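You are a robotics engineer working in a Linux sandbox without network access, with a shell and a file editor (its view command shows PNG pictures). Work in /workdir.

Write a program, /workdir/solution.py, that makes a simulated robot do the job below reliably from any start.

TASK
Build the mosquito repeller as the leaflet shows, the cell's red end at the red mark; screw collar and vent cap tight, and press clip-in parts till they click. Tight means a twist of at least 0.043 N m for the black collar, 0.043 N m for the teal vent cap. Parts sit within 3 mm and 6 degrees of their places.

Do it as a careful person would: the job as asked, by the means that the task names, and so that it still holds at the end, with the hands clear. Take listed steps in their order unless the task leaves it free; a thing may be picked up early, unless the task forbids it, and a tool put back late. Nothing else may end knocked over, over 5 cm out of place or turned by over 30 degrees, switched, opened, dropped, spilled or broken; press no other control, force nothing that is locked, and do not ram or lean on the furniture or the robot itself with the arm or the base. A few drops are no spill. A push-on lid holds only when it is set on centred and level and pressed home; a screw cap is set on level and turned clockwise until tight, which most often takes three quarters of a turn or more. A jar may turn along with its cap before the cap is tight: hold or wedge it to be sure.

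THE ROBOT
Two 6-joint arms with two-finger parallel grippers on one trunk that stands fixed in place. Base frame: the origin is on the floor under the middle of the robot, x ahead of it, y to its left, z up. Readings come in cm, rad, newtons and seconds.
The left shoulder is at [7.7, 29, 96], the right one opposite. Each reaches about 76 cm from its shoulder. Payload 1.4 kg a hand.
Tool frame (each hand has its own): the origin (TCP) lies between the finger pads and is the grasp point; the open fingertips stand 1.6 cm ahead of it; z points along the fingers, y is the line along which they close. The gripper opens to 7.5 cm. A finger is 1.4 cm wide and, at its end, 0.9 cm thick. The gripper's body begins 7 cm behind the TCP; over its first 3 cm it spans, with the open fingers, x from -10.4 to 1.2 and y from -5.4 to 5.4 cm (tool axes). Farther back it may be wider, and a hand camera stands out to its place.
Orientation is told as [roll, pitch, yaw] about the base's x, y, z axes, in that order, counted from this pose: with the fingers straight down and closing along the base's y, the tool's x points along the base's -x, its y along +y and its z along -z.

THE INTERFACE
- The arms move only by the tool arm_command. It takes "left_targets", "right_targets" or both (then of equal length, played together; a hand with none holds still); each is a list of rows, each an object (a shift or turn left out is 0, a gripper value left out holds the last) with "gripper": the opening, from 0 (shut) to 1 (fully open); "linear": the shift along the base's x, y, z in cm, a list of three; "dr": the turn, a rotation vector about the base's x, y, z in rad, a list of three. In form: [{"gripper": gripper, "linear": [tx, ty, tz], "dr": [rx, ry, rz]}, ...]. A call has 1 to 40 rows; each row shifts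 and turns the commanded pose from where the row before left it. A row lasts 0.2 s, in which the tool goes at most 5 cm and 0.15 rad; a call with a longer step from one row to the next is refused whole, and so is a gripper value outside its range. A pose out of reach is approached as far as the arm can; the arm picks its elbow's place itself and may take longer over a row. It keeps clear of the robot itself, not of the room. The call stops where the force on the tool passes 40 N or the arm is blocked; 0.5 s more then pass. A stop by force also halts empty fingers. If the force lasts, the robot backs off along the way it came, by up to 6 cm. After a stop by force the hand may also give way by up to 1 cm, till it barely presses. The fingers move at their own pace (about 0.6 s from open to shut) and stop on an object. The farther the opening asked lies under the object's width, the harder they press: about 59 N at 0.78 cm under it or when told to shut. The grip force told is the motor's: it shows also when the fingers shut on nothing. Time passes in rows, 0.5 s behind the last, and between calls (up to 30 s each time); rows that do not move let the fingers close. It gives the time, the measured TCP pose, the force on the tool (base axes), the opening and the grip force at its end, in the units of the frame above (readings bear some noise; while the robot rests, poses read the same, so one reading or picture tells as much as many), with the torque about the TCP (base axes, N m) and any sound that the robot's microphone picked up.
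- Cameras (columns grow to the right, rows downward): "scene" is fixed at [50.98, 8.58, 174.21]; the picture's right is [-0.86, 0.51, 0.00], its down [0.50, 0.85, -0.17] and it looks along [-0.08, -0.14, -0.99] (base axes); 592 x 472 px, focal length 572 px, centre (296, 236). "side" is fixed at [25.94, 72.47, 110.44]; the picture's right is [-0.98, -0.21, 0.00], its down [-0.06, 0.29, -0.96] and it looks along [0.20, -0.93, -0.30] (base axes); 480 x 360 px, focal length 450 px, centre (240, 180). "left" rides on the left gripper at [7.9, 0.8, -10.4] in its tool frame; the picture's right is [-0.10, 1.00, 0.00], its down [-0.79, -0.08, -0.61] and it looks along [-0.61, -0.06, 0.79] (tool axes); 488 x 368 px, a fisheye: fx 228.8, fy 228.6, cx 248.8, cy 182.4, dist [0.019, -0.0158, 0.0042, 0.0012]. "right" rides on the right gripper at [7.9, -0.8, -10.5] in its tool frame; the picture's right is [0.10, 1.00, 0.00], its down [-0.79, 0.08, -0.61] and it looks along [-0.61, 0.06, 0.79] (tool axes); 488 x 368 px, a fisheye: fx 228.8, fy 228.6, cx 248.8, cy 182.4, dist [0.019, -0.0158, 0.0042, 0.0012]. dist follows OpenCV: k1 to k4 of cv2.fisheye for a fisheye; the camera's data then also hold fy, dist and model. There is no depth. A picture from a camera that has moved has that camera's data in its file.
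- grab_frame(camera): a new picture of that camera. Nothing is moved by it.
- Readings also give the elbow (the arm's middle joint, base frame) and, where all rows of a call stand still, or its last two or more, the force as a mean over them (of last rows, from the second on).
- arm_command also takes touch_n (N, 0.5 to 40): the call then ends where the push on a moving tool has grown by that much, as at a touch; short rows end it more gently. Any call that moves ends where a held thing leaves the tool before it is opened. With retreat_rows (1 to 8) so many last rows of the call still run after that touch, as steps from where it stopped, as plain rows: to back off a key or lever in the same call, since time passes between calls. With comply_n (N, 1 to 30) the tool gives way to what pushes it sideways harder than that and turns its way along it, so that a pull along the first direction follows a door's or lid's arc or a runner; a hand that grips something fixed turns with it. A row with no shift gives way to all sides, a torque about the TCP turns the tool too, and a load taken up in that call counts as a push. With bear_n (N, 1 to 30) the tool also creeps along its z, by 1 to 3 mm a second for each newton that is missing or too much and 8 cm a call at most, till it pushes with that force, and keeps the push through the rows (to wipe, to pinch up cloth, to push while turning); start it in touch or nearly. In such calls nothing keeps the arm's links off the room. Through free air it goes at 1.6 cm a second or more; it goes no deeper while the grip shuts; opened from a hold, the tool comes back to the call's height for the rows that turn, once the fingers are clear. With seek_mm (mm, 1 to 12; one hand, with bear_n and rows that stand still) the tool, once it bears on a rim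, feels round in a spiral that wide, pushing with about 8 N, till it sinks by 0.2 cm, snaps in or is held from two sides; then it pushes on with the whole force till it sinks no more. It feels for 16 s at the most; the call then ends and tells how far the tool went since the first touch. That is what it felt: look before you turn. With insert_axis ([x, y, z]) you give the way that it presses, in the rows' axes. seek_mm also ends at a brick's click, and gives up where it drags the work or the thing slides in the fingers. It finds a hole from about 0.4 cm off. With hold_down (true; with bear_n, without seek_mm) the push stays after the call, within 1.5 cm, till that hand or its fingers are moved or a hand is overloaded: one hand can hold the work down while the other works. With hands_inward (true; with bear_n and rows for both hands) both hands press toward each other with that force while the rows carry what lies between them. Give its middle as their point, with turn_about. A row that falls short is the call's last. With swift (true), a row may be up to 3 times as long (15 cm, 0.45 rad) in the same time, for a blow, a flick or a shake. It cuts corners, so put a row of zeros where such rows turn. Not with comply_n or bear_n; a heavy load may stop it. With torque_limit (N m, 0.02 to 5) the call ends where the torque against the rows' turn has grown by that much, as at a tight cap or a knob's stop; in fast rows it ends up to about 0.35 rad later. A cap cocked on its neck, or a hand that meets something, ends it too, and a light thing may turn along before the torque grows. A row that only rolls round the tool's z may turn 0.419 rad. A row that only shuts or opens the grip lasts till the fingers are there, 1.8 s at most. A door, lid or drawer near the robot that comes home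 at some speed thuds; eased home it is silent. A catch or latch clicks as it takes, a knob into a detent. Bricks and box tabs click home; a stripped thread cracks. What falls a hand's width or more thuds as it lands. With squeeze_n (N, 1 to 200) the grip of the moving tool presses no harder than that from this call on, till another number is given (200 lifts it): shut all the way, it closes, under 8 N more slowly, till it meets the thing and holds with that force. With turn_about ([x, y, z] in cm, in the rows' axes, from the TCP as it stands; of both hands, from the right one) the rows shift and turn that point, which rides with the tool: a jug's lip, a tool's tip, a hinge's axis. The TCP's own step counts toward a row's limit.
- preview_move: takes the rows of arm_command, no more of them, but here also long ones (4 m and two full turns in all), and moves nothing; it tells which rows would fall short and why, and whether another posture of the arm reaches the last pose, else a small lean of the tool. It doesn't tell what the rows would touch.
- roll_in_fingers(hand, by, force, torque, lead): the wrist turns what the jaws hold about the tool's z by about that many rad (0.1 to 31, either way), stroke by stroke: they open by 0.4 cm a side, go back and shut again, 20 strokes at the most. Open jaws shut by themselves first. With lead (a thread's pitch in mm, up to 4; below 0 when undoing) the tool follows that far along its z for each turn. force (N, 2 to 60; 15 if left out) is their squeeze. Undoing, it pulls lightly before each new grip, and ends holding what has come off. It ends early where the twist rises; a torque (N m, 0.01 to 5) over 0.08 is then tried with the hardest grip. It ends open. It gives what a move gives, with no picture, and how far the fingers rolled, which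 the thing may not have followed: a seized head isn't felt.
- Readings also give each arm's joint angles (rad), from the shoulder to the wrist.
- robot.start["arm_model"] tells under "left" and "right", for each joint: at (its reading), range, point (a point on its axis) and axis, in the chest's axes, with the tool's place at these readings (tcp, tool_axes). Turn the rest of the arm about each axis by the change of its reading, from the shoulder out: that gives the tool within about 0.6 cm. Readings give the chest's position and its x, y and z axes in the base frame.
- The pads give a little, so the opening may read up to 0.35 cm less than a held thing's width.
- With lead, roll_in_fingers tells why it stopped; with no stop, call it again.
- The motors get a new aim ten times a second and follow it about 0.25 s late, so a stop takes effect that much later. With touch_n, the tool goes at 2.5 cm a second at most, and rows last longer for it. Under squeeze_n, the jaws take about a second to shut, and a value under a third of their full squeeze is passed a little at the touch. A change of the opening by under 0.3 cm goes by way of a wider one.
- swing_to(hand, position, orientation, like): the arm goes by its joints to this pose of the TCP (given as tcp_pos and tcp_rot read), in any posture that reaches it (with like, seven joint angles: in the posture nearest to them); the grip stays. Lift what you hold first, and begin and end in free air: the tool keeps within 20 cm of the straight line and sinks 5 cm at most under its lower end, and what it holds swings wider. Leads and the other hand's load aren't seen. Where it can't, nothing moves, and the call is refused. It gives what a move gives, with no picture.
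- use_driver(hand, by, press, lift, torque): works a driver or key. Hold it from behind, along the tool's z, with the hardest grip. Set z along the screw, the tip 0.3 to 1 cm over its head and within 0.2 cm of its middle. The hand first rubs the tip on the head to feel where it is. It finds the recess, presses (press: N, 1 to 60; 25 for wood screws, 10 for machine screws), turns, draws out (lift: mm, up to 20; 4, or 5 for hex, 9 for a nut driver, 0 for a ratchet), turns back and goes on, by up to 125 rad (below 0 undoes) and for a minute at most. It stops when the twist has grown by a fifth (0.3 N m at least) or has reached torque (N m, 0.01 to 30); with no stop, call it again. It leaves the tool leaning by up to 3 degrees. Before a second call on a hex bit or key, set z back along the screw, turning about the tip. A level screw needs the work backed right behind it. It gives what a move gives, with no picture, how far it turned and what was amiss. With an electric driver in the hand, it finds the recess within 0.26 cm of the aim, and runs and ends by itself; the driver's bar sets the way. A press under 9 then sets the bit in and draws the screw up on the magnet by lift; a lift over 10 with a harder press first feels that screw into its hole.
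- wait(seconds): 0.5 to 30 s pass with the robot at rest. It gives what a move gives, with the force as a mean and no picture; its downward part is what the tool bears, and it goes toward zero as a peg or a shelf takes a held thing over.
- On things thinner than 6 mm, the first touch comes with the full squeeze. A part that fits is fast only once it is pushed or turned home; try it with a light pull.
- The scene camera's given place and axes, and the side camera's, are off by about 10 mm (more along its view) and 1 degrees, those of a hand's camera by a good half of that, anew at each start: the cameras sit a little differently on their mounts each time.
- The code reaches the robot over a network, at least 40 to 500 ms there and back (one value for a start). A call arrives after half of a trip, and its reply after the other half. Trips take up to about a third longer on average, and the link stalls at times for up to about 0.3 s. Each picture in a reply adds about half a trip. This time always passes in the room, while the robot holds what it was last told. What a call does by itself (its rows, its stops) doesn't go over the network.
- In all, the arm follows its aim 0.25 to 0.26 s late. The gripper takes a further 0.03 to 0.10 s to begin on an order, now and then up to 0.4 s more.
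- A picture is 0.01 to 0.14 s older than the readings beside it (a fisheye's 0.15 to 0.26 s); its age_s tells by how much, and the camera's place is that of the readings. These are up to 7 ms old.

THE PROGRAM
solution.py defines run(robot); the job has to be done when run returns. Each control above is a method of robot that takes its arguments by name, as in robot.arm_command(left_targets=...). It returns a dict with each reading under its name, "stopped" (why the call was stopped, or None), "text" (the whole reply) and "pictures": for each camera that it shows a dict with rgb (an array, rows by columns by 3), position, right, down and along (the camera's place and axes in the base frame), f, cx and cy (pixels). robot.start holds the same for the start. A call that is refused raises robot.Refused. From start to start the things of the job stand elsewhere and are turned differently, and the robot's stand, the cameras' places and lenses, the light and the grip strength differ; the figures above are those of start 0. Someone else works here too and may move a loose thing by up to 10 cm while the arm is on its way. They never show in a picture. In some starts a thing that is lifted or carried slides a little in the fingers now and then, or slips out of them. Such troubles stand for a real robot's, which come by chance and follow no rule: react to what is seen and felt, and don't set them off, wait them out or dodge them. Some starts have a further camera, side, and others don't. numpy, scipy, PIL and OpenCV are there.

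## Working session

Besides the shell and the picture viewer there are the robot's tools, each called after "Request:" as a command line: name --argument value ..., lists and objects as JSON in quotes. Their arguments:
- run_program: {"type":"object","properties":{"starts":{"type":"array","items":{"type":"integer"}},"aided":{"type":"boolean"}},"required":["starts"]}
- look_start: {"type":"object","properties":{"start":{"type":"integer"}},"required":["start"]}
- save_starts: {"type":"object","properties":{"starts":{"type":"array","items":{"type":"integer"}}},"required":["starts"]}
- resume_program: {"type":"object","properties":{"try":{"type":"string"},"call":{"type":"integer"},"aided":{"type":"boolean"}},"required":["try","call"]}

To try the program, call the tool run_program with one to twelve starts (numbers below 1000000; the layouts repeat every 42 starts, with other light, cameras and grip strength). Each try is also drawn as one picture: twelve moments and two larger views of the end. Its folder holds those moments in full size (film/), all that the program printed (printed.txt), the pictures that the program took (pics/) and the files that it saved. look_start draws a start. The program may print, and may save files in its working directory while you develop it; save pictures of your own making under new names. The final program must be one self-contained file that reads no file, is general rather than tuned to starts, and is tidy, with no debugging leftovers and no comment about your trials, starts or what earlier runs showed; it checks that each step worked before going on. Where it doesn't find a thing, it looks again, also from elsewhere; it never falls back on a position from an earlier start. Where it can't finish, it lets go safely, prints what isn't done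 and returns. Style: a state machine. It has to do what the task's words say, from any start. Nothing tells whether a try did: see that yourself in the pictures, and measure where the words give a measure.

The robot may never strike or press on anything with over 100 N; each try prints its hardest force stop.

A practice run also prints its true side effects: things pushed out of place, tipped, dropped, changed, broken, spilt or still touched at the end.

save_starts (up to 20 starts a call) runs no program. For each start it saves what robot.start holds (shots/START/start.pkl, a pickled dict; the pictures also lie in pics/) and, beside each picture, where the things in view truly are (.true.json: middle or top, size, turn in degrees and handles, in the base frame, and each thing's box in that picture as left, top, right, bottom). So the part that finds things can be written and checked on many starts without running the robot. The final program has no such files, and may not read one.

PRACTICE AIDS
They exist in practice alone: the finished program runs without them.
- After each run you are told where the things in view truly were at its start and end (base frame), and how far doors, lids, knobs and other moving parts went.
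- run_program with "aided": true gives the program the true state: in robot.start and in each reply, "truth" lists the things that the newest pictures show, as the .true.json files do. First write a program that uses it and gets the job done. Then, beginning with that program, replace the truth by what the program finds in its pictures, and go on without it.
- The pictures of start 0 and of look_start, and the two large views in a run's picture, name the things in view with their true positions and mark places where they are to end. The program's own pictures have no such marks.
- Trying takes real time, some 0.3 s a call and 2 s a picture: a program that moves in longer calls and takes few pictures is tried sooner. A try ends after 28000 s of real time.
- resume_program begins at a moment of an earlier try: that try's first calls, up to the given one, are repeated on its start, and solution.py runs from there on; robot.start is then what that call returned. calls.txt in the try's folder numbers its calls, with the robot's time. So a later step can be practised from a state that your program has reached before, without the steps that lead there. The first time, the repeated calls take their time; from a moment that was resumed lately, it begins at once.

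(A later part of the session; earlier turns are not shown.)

```bash
cd /workdir; cat src/c_shapes.py src/f_hand.py src/g_parts.py
```

```text
# ---------------------------------------------------------------- shapes

CREASE, ROUNDED, SIDE, MARK, DARK, LIGHT, COLD, OUTLINE = range(8)
WOOD, SLATE, WHITE, BLACK, TEAL, GREEN, LIME, RED, AMBER, BROWN, BEIGE = range(11)
UNKNOWN = -1


class Shape:
    """A model made of boxes and drums: edges to fit, solids that hide, and coloured skin."""

    def __init__(self, colour, step):
        self.colour, self.step = colour, step
        self.edges, self.skin = np.zeros((0, 17)), np.zeros((0, 8))
        self.solids, self.hulls = [], []

    def spaced(self, length, step):
        n = max(2, round(length / step))
        return (np.arange(n) + 0.5) / n

    def circle(self, radius, step):
        n = max(12, 4 * round(1.57 * radius / step))
        return about(2, (np.arange(n) + 0.5) * 2 * np.pi / n)[..., 0]

    def edge(self, points, along, face_a, face_b, outward, kind, bulge=0.0):
        columns = [np.broadcast_to(v, points.shape) for v in (points, along, face_a, face_b, outward)]
        self.edges = np.vstack([self.edges, np.hstack(columns + [[[kind, bulge]] * len(points)])])

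    def line(self, a, b, *rest):
        self.edge(a + np.outer(self.spaced(norm(b - a), self.step), b - a), unit(b - a), *rest)

    def cover(self, points, normals, area, colour):
        colour = self.colour if colour is None else colour
        rest = [[area / len(points), colour]] * len(points)
        self.skin = np.vstack([self.skin, np.hstack([points, np.broadcast_to(normals, points.shape), rest])])

    def solid(self, normals, offsets, hull):
        self.solids.append((normals, offsets))
        self.hulls.append(hull)
        self.corners = np.vstack(self.hulls)
        self.middle = (self.corners.min(0) + self.corners.max(0)) / 2
        self.radius = norm(self.corners - self.middle, axis=1).max()
        outside = self.skin[:, :3] + 0.02 * self.skin[:, 3:6]
        self.skin = self.skin[~np.any([(outside @ N.T < b).all(1) for N, b in self.solids], 0)]
        return self

    def box(self, low, high, rounding=0.0, colour=None, open_below=False):
        low, high, axes = np.array(low, float), np.array(high, float), np.eye(3)
        centre, half = (low + high) / 2, (high - low) / 2
        inner = axes * (half - rounding)
        for k in range(3):
            i, j = (k + 1) % 3, (k + 2) % 3
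            for a in (-1, 1):
                for b in (-1, 1):
                    outward = a * axes[i] + b * axes[j]
                    bulge = 0 if open_below and outward[2] < 0 else rounding
                    middle = centre + outward * (half - bulge)
                    self.line(middle - inner[k], middle + inner[k], a * axes[i], b * axes[j],
                              unit(outward), ROUNDED if bulge else CREASE, bulge)
                s, t = np.meshgrid(*(2 * self.spaced(half[m], self.step) - 1 for m in (i, j)))
                points = centre + a * half[k] * axes[k] + np.outer(s, inner[i]) + np.outer(t, inner[j])
                self.cover(points, a * axes[k], 4 * half[i] * half[j], colour)
        signs = np.array(np.meshgrid(*[(-1, 1)] * 3)).reshape(3, -1).T
        return self.solid(np.vstack([axes, -axes]), np.r_[high, -low] - 0.35 * rounding, centre + signs * half)

    def drum(self, radius, bottom, top, rounding=0.0, ends=(True, True), colour=None):
        rim = self.circle(radius, self.step)
        for z, up, shown in zip((bottom, top), (-1, 1), ends):
            self.line((bottom + rounding) * EZ, (top - rounding * ends[1]) * EZ, EZ, EZ, up * EZ, SIDE, radius)
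            if shown:
                self.edge((z - up * rounding) * EZ + (radius - rounding) * rim, cross(EZ, rim), rim, up * EZ,
                          unit(rim + up * EZ), ROUNDED if rounding else CREASE, rounding)
                rings = radius * self.spaced(radius, 2 * self.step)
                disc = np.vstack([r * self.circle(r, 2 * self.step) for r in rings])
                self.cover(z * EZ + disc, up * EZ, np.pi * radius ** 2, colour)
        rim, levels = self.circle(radius, 2 * self.step), self.spaced(top - bottom, 2 * self.step)
        for level in levels:
            self.cover(radius * rim + (bottom + level * (top - bottom)) * EZ, rim,
                       2 * np.pi * radius * (top - bottom) / len(levels), colour)
        rim = self.circle(1, 0.4)
        return self.solid(np.vstack([rim, EZ, -EZ]), np.r_[[0.98 * radius] * len(rim), top, -bottom] - 0.35 * rounding,
                          np.vstack([radius * rim + z * EZ for z in (bottom, top)]))

    def hole(self, radius, z, x=0.0, y=0.0, up=1, kind=DARK, colour=UNKNOWN):
        centre, rim = np.array([x, y, z]), self.circle(radius, min(self.step, 0.2))
        if kind is not None:
            self.edge(centre + radius * rim, cross(EZ, rim), up * EZ, up * EZ, rim, kind)
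        self.skin[norm(self.skin[:, :3] - centre, axis=1) < radius + 0.05, 7] = colour
        return self

    def patch(self, centre, u, v, kind=None, colour=UNKNOWN):
        """A rectangle with half sides u and v on the face whose normal is u x v."""
        centre, u, v = (np.array(a, float) for a in (centre, u, v))
        normal, offset = unit(cross(u, v)), self.skin[:, :3] - centre
        self.skin = self.skin[(np.abs(offset @ normal) > 0.02) | (np.abs(offset @ u) > u @ u + 0.05)
                              | (np.abs(offset @ v) > v @ v + 0.05)]
        s, t = np.meshgrid(*(1.5 * self.spaced(norm(a), self.step) - 0.75 for a in (u, v)))
        self.cover(centre + np.outer(s, u) + np.outer(t, v), normal, 4 * norm(u) * norm(v), colour)
        for a, b in ((u, v), (v, u), (-u, v), (-v, u)) if kind is not None else ():
            self.line(centre + a - b, centre + a + b, normal, normal, unit(a), kind)
        return self

    def outline(self, eye, stride=1):
        """Edge points as seen from one or many eyes: place, direction, outward side, kind, rim, shown."""
        edges, eye = self.edges[::stride], eye[..., None, :]
        points, along, face_a, face_b, outward = (edges[:, k:k + 3] for k in range(0, 15, 3))
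        kind, bulge = edges[:, 15].astype(int), edges[:, 16:]
        distance = np.sqrt(dot(eye - points, eye - points))[..., None]
        ray = (eye - points) / distance
        a, b = dot(face_a, ray), dot(face_b, ray)
        side = unit(cross(along, ray))
        side *= np.where(kind == SIDE, outward[:, 2], np.sign(dot(side, outward)))[..., None]
        sine = np.minimum(bulge / distance, 0.9)
        rim = (a * b < 0) | (kind == SIDE)
        shown = np.choose(kind, [np.maximum(a, b) > 0.04, rim, rim, a > 0.2, a > 0.2, np.minimum(a, b) > 0.2,
                                 rim | (a == b) & (a > 0.2)])
        points = points + bulge * (side * np.sqrt(1 - sine ** 2) + ray * sine)
        return points, along, side, kind, rim, shown & (np.abs(dot(along, ray)) < 0.97)

    def hides(self, points, eye):
        hidden = np.zeros(len(points), bool)
        for normals, offsets in self.solids:
            rate = (eye - points) @ normals.T + 1e-9
            t = (offsets - 0.03 - points @ normals.T) / rate
            hidden |= np.where(rate < 0, t, 0).max(1) < np.where(rate > 0, t, 1).min(1)
        return hidden


FOOT_TOP, SOCKET_X, BAY_X, LAMP_X, SHELL_TOP = 2.42, -3.56, 2.25, 5.855, 6.83
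PAD_HALF, PAD_TOP, LEAFLET_X = np.array([11.2, 14.5]), 1.4, 12.8


def pad_shape():
    """The pad is colder in colour than the wood around it, and lighter on top than at its sides."""
    shape = Shape(SLATE, 0.6).box((*-PAD_HALF, 0), (*PAD_HALF, PAD_TOP))
    rim = shape.edges[shape.edges[:, 5] == 0]
    rim[:, 14], rim[:, 15] = 0, COLD
    top = rim[rim[:, 2] > 1]
    top[:, 15] = LIGHT
    shape.edges = np.vstack([rim, top])
    return shape


def plug_shape(colour, head, stem, neck, top, rounding=0.0):
    return Shape(colour, 0.15).drum(head, neck, top, rounding).drum(stem, 0, neck, rounding, ends=(True, False))


def with_pins(shape, length, places):
    for x, y in places:
        shape.box((x - 0.14, y - 0.14, 0), (x + 0.14, y + 0.14, length), 0.1)
    return shape


SHAPES = {
    "trunk": Shape(BLACK, 20).box((-12, -44, 81), (17, 44, 86.5))
    .box((1.5, -34.5, 86), (13.2, -23.5, 115)).box((1.5, 23.5, 86), (13.2, 34.5, 115)),
    "leaflet": Shape(WHITE, 1.5).box((0, -21.5, -0.1), (33, 21.5, 0)),
    "pad": pad_shape(),
    "foot": Shape(WHITE, 0.4).box((-7.6, -5, 0), (7.6, 5, FOOT_TOP), 0.4)
    .box((SOCKET_X - 2.44, -2.13, FOOT_TOP - 0.2), (SOCKET_X + 2.44, 2.13, 3.2), colour=UNKNOWN)
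    .patch((SOCKET_X, 0, 3.2), (1.86, 0, 0), (0, 1.57, 0), MARK)
    .patch((BAY_X, 0, FOOT_TOP), (0.96, 0, 0), (0, 3.31, 0), DARK)
    .hole(0.19, FOOT_TOP, BAY_X, 3.91).hole(0.19, FOOT_TOP, BAY_X, -3.91)
    .hole(0.385, FOOT_TOP, LAMP_X, 2).hole(0.59, FOOT_TOP, LAMP_X, -2),
    "cell": Shape(GREEN, 0.25).drum(0.9, 0, 5.2, ends=(True, False))
    .drum(0.9, 5.2, 6.4, ends=(False, True), colour=RED).hole(0.8, 0, up=-1, kind=None),
    "cover": with_pins(Shape(TEAL, 0.3).box((-1.35, -4.4, 0.55), (1.35, 4.4, 1.9), 0.2, open_below=True)
                       .patch((0, 0, 0.55), (0, 4.15, 0), (1.08, 0, 0), DARK, TEAL), 0.55, [(0, -3.91), (0, 3.91)]),
    "lens": plug_shape(LIME, 0.62, 0.35, 0.62, 1.6, 0.1),
    "button": plug_shape(AMBER, 0.87, 0.56, 0.62, 1.6, 0.12),
    "refill": Shape(AMBER, 0.25).box((-1.8, -1.5, 0), (1.8, 1.5, 4.26), 0.46).drum(0.9, 4.2, 5.4).hole(0.567, 5.4)
    .patch((0, -1.5, 2.75), (1.2, 0, 0), (0, 0, 0.95), colour=WHITE).patch((0, 1.5, 2.75), (-1.2, 0, 0), (0, 0, 0.95), colour=WHITE),
    "holder": plug_shape(WHITE, 0.83, 0.54, 0.6, 1.4).hole(0.335, 1.4).hole(0.335, 0, up=-1),
    "collar": Shape(BLACK, 0.2).drum(1.29, 0, 2.2).hole(0.48, 2.2, kind=MARK).hole(1.0, 0, up=-1, kind=MARK),
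    "wick": Shape(BEIGE, 0.3).drum(0.35, 0, 8.5),
    "shell": Shape(WHITE, 0.3).box((-2.8, -2.5, 0), (2.8, 2.5, SHELL_TOP), 0.12).drum(1.98, 6.8, 7.4)
    .patch((0, -2.5, 2.7), (0.45, 0, 0), (0, 0, 1.2), colour=AMBER).patch((0, 2.5, 2.7), (-0.45, 0, 0), (0, 0, 1.2), colour=AMBER)
    .hole(1.69, 7.4, kind=MARK).patch((0, 0, 0), (0, 2.2, 0), (2.5, 0, 0), DARK),
    "ring": with_pins(Shape(BROWN, 0.2).drum(1.42, 0.42, 2.2).hole(0.53, 2.2, colour=BROWN).hole(0.53, 0.42, up=-1, colour=BROWN)
                      .patch((1.05, 0, 2.2), (0.3, 0, 0), (0, 0.2, 0), COLD)
                      .patch((-1.05, 0, 2.2), (0.3, 0, 0), (0, 0.2, 0), COLD), 0.42, [(-1, 0), (1, 0)]),
    "cap": Shape(TEAL, 0.25).drum(2.44, 0, 2.4).hole(0.64, 2.4, kind=MARK).hole(2.05, 0, up=-1),
}


# ---------------------------------------------------------------- a hand with its camera

FINGER_OUTLINE = np.array([(-5.638, 0.261, -4.361), (-1.791, 0.013, 0.064), (-0.542, 0.036, 1.6), (0.547, 0.036, 1.6),
                           (0.547, 0.312, 1.6), (0.634, 0.744, -1.195), (0.749, 2.163, -4.886), (0.769, 2.31, -5.54)])
FINGER_OUTWARD = [-EY, -EY, EZ - EY, EZ, EY, EY, EY]
BODY_ROW = 262
ROUGH, FINE = (12, 9, 7, 5, 4, 3, 2, 2), (6, 4, 3, 2, 2)


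def finger_outlines(opening):
    return [((FINGER_OUTLINE + [0, opening / 2, 0]) * [1, side, 1], np.array([1, side, 1])) for side in (-1, 1)]


def pad_evidence(view, cameras, margin):
    """How well the pad's rim, bluer inside than out, fits these camera poses (in the pad's frame)."""
    blue = np.log((view.image[..., 2] + 5) / (view.image[..., 0] + 5))
    rim = np.array([(s, t)[::k] for s in (-1, 1) for t in np.linspace(-0.92, 0.92, 12) for k in (-1, 1)])
    outward = np.trunc(rim)
    facing = ((cameras[:, None, :2, 3] - rim * PAD_HALF) * outward).sum(2) > 0
    uv = []
    for d, z in ((-margin, PAD_TOP), (margin, np.where(facing, 0, PAD_TOP)[..., None])):
        X = np.c_[rim * PAD_HALF + d * outward, [0] * len(rim)] + z * EZ
        uv.append(view.pixels((X - cameras[:, None, :3, 3]) @ cameras[:, :3, :3]))
    contrast = np.clip(view.sample(uv[0], blue) - view.sample(uv[1], blue) - 0.3, -0.3, 0.6)
    return (contrast * view.shows(uv[0]) * view.shows(uv[1])).sum(1)


def likely_cameras(view, pad):
    """Camera poses from which the pad looks as it does, by a search that narrows step by step."""
    rng, root = np.random.default_rng(0), np.linalg.cholesky(view.cov)
    best = np.zeros((1, 6))
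    for scale, margin in ((1.3, 1.6), (0.6, 1.1), (0.35, 0.7), (0.2, 0.45), (0.1, 0.3), (0.05, 0.25)):
        tries = np.vstack([best, best[rng.integers(len(best), size=2000)] + scale * rng.normal(size=(2000, 6))])
        d = tries @ root.T
        cameras = pose(Rotation.from_rotvec(d[:, 3:]).as_matrix() @ view.T[:3, :3], view.eye + d[:, :3])
        order = np.argsort(0.05 * (tries ** 2).sum(1) - pad_evidence(view, inverse(pad.T) @ cameras, margin))
        best = tries[order[:30]]
    return cameras[order[:30:6]]


def table_grid(low, high, step):
    x, y = np.meshgrid(*(np.arange(a, b + 1e-6, step) for a, b in zip(low, high)), indexing="ij")
    return np.stack([x, y, TABLE + 0 * x], -1)


class Hand(Arm):
    """An arm that knows where its camera is and finds its way over the table."""

    def __init__(self, robot, name, sounds):
        super().__init__(robot, name, sounds)
        self.held, self.taken, self.touch, self.knocked = None, None, None, False
        self.span, self.opening = 0.0, self.OPEN
        self.white, self.whites = np.ones(3), []
        picture = robot.start["pictures"][name]
        self.mount = inverse(self.chain.forward(self.u)) @ View(picture).T
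        self.fit_mount(picture)

    def fit_mount(self, picture):
        """Finds the camera's true place on the hand from the outline of the fingers."""
        shape = Shape(BLACK, 0.25)
        for outline, mirror in finger_outlines(self.width):
            for a, b, outward in zip(outline, outline[1:], FINGER_OUTWARD):
                facing = unit(self.mount[:3, 3] - a)
                shape.line(a, b, facing, facing, outward * mirror, DARK)
        fingers, told, best = Thing("fingers", np.eye(4), shape=shape), View(picture, self.mount), 0
        told.free[BODY_ROW:] = 0
        for shift in product((-0.7, 0, 0.7), repeat=3):
            view = told.moved(shifted(told.T, shift), spread(*[0.6] * 3, *[0.005] * 3))
            matched = adjust([view], [fingers], [view], [], ROUGH)["fingers"][0]
            if matched > best:
                best, self.mount = matched, view.T

    def view_of(self, picture):
        view = View(picture, self.mount)
        for outline, _ in finger_outlines(self.width):
            polygon = np.rint(view.project(outline)).astype(np.int32)
            polygon = np.vstack([polygon, [(polygon[-1, 0], 368), (polygon[0, 0], 368)]])
            cv2.polylines(cv2.fillPoly(view.free, [polygon], 0), [polygon], True, 0, 5)
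        view.free[BODY_ROW:, 60:-60] = 0
        view.T, view.white = self.tool @ self.mount, self.white
        view.sensitivity = self.cal.sensitivity(self.u, view.eye - self.cal.x[15:18])
        view.cov = view.sensitivity @ self.cal.P @ view.sensitivity.T + spread(*[0.01] * 3, *[0.0005] * 3)
        return view

    def snap(self):
        """A view taken with the arm at rest."""
        self.read(self.robot.wait(seconds=0.5))
        return self.view_of(self.robot.grab_frame(camera=self.name)["pictures"][self.name])

    def locate(self, view, landmarks, scene):
        """Fits the view to the pad and other landmarks; False if they don't look as expected."""
        expected = view.T

        def fit(start):
            trial = view.moved(expected)
            return *sum(adjust([trial], landmarks, [trial], scene, FINE, [start]).values()), trial

        searched = nudged(expected, -best_nudge(view, landmarks, scene, view.eye, view.cov + spread(*[0.15] * 3, 0, 0, 0)))
        fits = [fit(expected), fit(searched)]
        if all(matched < 0.45 * seen for matched, seen, _ in fits) or np.trace(view.cov[3:, 3:]) > 0.02 ** 2:
            fits += map(fit, likely_cameras(view, landmarks[0]))
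        matched, seen, best = max(fits, key=lambda f: f[0] - 0.3 * f[1])
        change = gap(best.T, expected)
        if matched < max(12, 0.35 * seen) or change @ np.linalg.solve(view.cov, change) > 60:
            return False
        view.T = best.T
        return True

    def take(self, name, T):
        """Notes a part between the fingers, at pose T in the tool frame."""
        self.held, self.taken, self.touch, self.knocked, self.span = Thing(name, T), T, None, False, self.width

    @property
    def emptied(self):
        return self.width < 0.75 * self.span - 0.1

    def check_grip(self, view, scene):
        """Fits the held part to a view, in the tool frame.

        A small part's size is a poor cue to its distance; a point at which it has touched something is a good one.
        """
        if self.emptied:
            raise Trouble(f"the {PARTS[self.held.name].title} has slipped out of the fingers")
        name, radius, own = self.held.name, self.held.shape.radius, view.moved(self.mount)
        scene = [Thing(thing.name, inverse(self.tool) @ thing.T) for thing in scene if thing.base or thing.name == "foot"]

        def fit(start, touch=None, search=False):
            anchor, depth = (EZ, min(0.12, 0.05 * radius ** 2)) if touch is None else (touch, 0.01)
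            ray, pivot = unit(anchor - own.eye), lever(start[:3, 3] - anchor)
            cov = spread(0.01, 0.04, 0.01, 0.002, 0.06 if radius < 1.5 or self.knocked else 0.012, 0.002)
            for direction, sigma in ((cross(ray, EY), 0.1 + 0.04 * radius * search), (ray, depth)):
                cov[:3, :3] += sigma ** 2 * np.outer(direction, direction)
            trial = Thing(name, start, pivot @ cov @ pivot.T)
            starts = [nudged(start, best_nudge(own, [trial], scene, start[:3, 3], trial.cov))] if search else []
            adjust([own], [trial], [trial], scene, FINE[search:], starts)
            trial.rating = rating(trial, [own], scene)
            return trial

        plain, searched = (fit(self.taken, self.touch, search) for search in (False, True))
        self.held = searched if searched.rating > plain.rating + 0.05 else plain
        if self.held.rating < SURE:
            swings = (0, -QUARTER, QUARTER, np.pi) if radius < 3 and self.held.rating < 0.5 else (0,)
            slid = max((fit(self.slid_pose(own, swing)) for swing in swings), key=lambda trial: trial.rating)
            if slid.rating > max(self.held.rating + 0.2, FOUND):
                self.held, self.taken, self.touch = slid, slid.T, None

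    def slid_pose(self, own, swing):
        """The held part's pose if it has slid down between the fingers, or swung in them by about this much."""
        down, search = unit(-self.tool[2, :3] * [1, 0, 1]), Search(self.held.name, [own], [])
        middle, R = apply(self.taken, self.held.shape.middle), about(1, swing)
        start = pose(R, middle - R @ middle) @ self.taken

        def poses(p):
            R = about(1, p[:, 2])
            return pose(R, EZ - R @ EZ + np.outer(p[:, 0], down) + np.outer(p[:, 1], cross(down, EY))) @ start

        sigma = np.array([0.25 * self.held.shape.radius, 0.04, 0.2])
        return search.climb(poses, np.zeros((12, 3)), sigma, [(12, 25, 1), (6, 25, 1), (3, 25, 1), (2, 25, 1)])[0][1]

    def touched(self, point, rise):
        """A touch has shown that a point of the held part stands this much higher than it seemed to the camera."""
        ray = point - self.mount[:3, 3]
        shift = ray * rise / (self.tool[2, :3] @ ray)
        self.taken = self.held.T = shifted(self.held.T, shift)
        self.touch = point + shift

    @property
    def load_points(self):
        if not self.held:
            return ()
        shape = self.held.shape
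        return apply(self.held.T, np.vstack([shape.corners, shape.skin[::1 + len(shape.skin) // 150, :3]]))

    def line_to(self, T, start=None, step=1.5):
        """Joint waypoints along a straight line."""
        start = self.tool if start is None else start
        d = gap(T, start)
        n = int(max(norm(d[:3]) / step, norm(d[3:]) / 0.08)) + 1
        return [self.cal.joints_for(nudged(start, d * k / n)) for k in range(1, n + 1)]

    def clear_above(self, T, relief, opening):
        """The lowest pose straight above T from which the hand can travel."""
        poses = shifted(np.tile(T, (29, 1, 1)), np.outer(np.arange(29) / 2, EZ))
        poses = poses[:max(1, np.argmin(np.r_[self.cal.solve(poses)[1] > 0.01, False]))]
        return poses[np.argmax(np.r_[relief.wide_room(poses[:-1], opening, self.load_points) > 1.2, True])]

    def slide(self, T, step=1.0, **options):
        self.follow(self.line_to(T, step=step), **options)

    def travel(self, T, relief, opening=None):
        """Goes up, over everything on the way, and straight down to T."""
        opening = self.opening if opening is None else opening
        widest = self.width if self.held else max(opening, self.width)
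        leave, arrive = self.clear_above(self.tool, relief, self.width), self.clear_above(T, relief, widest)
        a, b = self.cal.joints_for(leave), self.cal.joints_for(arrive)
        least = min(1.0, *relief.wide_room(np.array([leave, arrive]), widest, self.load_points)) - 0.3
        s, ways = np.linspace(0, 1, 61)[:, None], []
        share, (error_a, error_b) = np.clip(s * 1.4 - 0.2, 0, 1), (self.cal.terms(u) @ self.cal.x for u in (a, b))
        for lift, elbow in product(np.arange(0, 0.7, 0.06), (0, 0.5, 1)):
            arch = np.minimum(1, 4 * np.minimum(s, 1 - s)) * lift * np.array([0, -1, elbow, 0.5 * (elbow < 1), 0, 0])
            path = np.clip(a + (b - a) * share + arch, self.chain.low, self.chain.high)
            tools = shifted(self.chain.forward(path + error_a + (error_b - error_a) * share), self.cal.x[15:18])
            ways.append((relief.wide_room(tools, widest, self.load_points).min(), path))
            if ways[-1][0] > least:
                break
        room, path = max(ways, key=lambda way: way[0])
        if room < min(least, 0) - 0.5:
            raise Trouble(f"there is no free way for the {self.name} hand")
        length = np.r_[0, np.cumsum(np.abs(np.diff(path, axis=0) / [0.08, 0.08, 0.1, 0.1, 0.1, 0.13]).max(1) + 1e-6)]
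        marks = length[-1] * (1 - (1 - np.linspace(0, 1, int(1.3 * length[-1]) + 2)[1:]) ** 1.3)
        path = np.array([np.interp(marks, length, column) for column in path.T]).T
        if norm(gap(leave, self.tool)) > 0.1:
            self.slide(leave, 1.5)
        self.opening = opening
        descent = self.line_to(T, arrive, 1.0) if norm(gap(T, arrive)) > 0.1 else []
        if not self.held and least < 0.5 and abs(opening - self.width) > 0.3 and len(path) > 2:
            self.follow(path[:len(path) // 3])
            path = path[len(path) // 3:]
        self.follow([*path, *[b] * bool(descent), *descent], None if self.held else opening)

    def vantage(self, point, distance, relief, bearing=0.0, slant=0.45):
        """A tool pose from which the camera sees the point well, from about this side."""
        away = point - self.chain.base
        bearings, slants, distances = (g.ravel() for g in np.meshgrid(
            np.arange(-1.6, 1.61, 0.2), np.arange(0.15, 1.2, 0.1), distance * np.array([1, 1.15, 1.35, 1.6, 2])))
        turn = about(2, np.arctan2(away[1], away[0]) + bearings)
        ahead = np.arctan2(-self.mount[0, 2], self.mount[2, 2])
        R = turn @ about(1, ahead - slants - 0.3) @ DOWN
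        eye = point - distances[:, None] * (turn @ about(1, -slants) @ -EZ)
        T = pose(R, eye - R @ self.mount[:3, 3])
        cost = np.abs(bearings - bearing) + 2 * np.abs(slants - slant) + 3 * (distances / distance - 1)
        sight = point + (eye - point)[:, None] * np.linspace(0.2, 1, 12)[:, None]
        cost += 5 * (relief.height(sight, relief.exact) > sight[..., 2]).any(1)
        cost += 100 * ((self.cal.solve(T)[1] < 0.06) | (relief.wide_room(T, self.OPEN, self.load_points) < 1.3))
        return T[cost.argmin()], cost.min()

    def park(self, relief):
        u = np.array([0.55 * np.sign(self.chain.base[1]), 0.15, 0.15, -0.3, 0, 0])
        if np.abs(u - self.u).max() > 0.1:
            self.travel(self.cal.true_pose(u), relief)

    def open_to(self, opening):
        self.held, self.opening = None, min(opening, self.OPEN)
        self.grip(self.opening)


# ---------------------------------------------------------------- the parts

UPRIGHT, PROPPED, LYING, INVERTED = about(1, [0, 1.16, QUARTER, np.pi])
ROUND_RESTS = (UPRIGHT, LYING, INVERTED)
PLUG_RESTS = (*ROUND_RESTS, PROPPED)
BOX_RESTS = (*ROUND_RESTS, about(0, QUARTER))
LOOSE, CLIP, SCREW = range(3)


@dataclass
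class Part:
    title: str
    rests: tuple                # the attitudes in which it can lie on a flat surface, the usual one first
    turns: int = 0              # in how many turns about its z it fits; 0 for any
    hollow: tuple = None        # the middle of its hollow in the pad, and how deep it sits there
    widths: tuple = ()          # between the fingers, closing along its y and its x; one if it is round
    band: tuple = ()            # where along its z it can be gripped: from, best, to
    carrier: str = None         # the part that it is fitted to
    seat: np.ndarray = None     # its pose in the carrier's frame when it is home
    ledges: tuple = ()          # the heights above home at which it can catch on a rim, the highest first
    play: tuple = (0.05, 0.05)  # how far off it can be, along the carrier's x and y, and still go in
    throat: float = 0.3         # how far below such a rim it must get to be surely in
    spare: float = 0.0          # how far above home the fingers may have to let go
    fixing: int = LOOSE
    thread: float = 0.0         # how far it turns from the start of its thread until it is tight
    straddle: float = 0.0       # how far the fingertips open to press on its top


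PARTS = {
    "foot": Part("heater foot", (UPRIGHT,), turns=1),
    "shell": Part("heater shell", BOX_RESTS, turns=2, widths=(5.0, 5.6), band=(1.0, 4.8, 6.7),
                  carrier="foot", seat=pose(t=(SOCKET_X, 0, FOOT_TOP)), ledges=(2.1, 0.78), fixing=CLIP, straddle=5.5),
    "cap": Part("vent cap", ROUND_RESTS, widths=(4.88,), band=(0.1, 1.2, 2.3),
                carrier="shell", seat=pose(t=(0, 0, SHELL_TOP)), ledges=(0.57,), fixing=SCREW, thread=3 * np.pi),
    "cover": Part("cell cover", (*ROUND_RESTS, about(1, 0.45)), turns=2, hollow=(-5.5, -11, 0.55),
                  widths=(np.inf, 2.7), band=(0.55, 1.25, 1.9),
                  carrier="foot", seat=pose(t=(BAY_X, 0, FOOT_TOP - 0.55)), ledges=(0.55,), fixing=CLIP),
    "refill": Part("refill", BOX_RESTS, turns=2, widths=(3.0, 3.6), band=(0.5, 2.8, 3.9),
                   carrier="foot", seat=pose(t=(SOCKET_X, 0, 2.0)), ledges=(1.2,)),
    "cell": Part("heater cell", (LYING, UPRIGHT, INVERTED), hollow=(6, -11, 0.2), widths=(1.8,), band=(0, 3.2, 6.4),
                 carrier="foot", seat=pose(about(0, -QUARTER), (BAY_X, -3.2, 2.4)), ledges=(0.9,), play=(0.3, 0.055), spare=0.4),
    "ring": Part("heating ring", (UPRIGHT, about(0, 0.3), LYING, INVERTED), turns=2, hollow=(0, 1.8, 0.42),
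                 widths=(2.84,), band=(0.45, 1.6, 2.2),
                 carrier="shell", seat=pose(t=(0, 0, 6.41)), ledges=(1.66, 0.42), fixing=CLIP, straddle=1.1),
    "collar": Part("collar", ROUND_RESTS, widths=(2.58,), band=(0.1, 1.2, 2.15),
                   carrier="refill", seat=pose(t=(0, 0, 4.28)), ledges=(1.92, 1.12), fixing=SCREW, thread=4 * np.pi),
    "button": Part("button cap", PLUG_RESTS, hollow=(-7.5, 1.8, 0.6), widths=(1.72,), band=(0.62, 1.1, 1.6),
                   carrier="foot", seat=pose(t=(LAMP_X, -2, FOOT_TOP - 0.62)), ledges=(0.62,), fixing=CLIP),
    "lens": Part("lamp lens", PLUG_RESTS, hollow=(-7.5, -4.5, 0.6), widths=(1.22,), band=(0.62, 1.1, 1.6),
                 carrier="foot", seat=pose(t=(LAMP_X, 2, FOOT_TOP - 0.62)), ledges=(0.62,), fixing=CLIP),
    "holder": Part("wick holder", PLUG_RESTS, hollow=(-7.5, 9.8, 0.6), widths=(1.66,), band=(0.6, 1.0, 1.4),
                   carrier="refill", seat=pose(t=(0, 0, 4.8)), ledges=(0.6,), fixing=CLIP),
    "wick": Part("wick", (UPRIGHT, LYING), hollow=(7.2, -4.5, 1.2), widths=(0.7,), band=(0, 7.4, 8.5),
                 carrier="refill", seat=pose(t=(0, 0, 0.4)), ledges=(6.1,), play=(0.1, 0.1), throat=0.6),
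}
STEPS = ("cell", "cover", "lens", "button", "refill", "holder", "collar", "wick", "shell", "ring", "cap")
HOLLOWS = np.array([np.add(PARTS[name].hollow[:2], offset) for name, offsets in (
    ("cover", np.outer([-3.9, 3.9], EY[:2])), ("cell", np.outer([-2.7, -1, 1, 2.7], EX[:2])), ("ring", np.outer([-1, 1], EY[:2])),
    ("button", [0]), ("lens", [0]), ("holder", [0]), ("wick", [0])) for offset in offsets])
```

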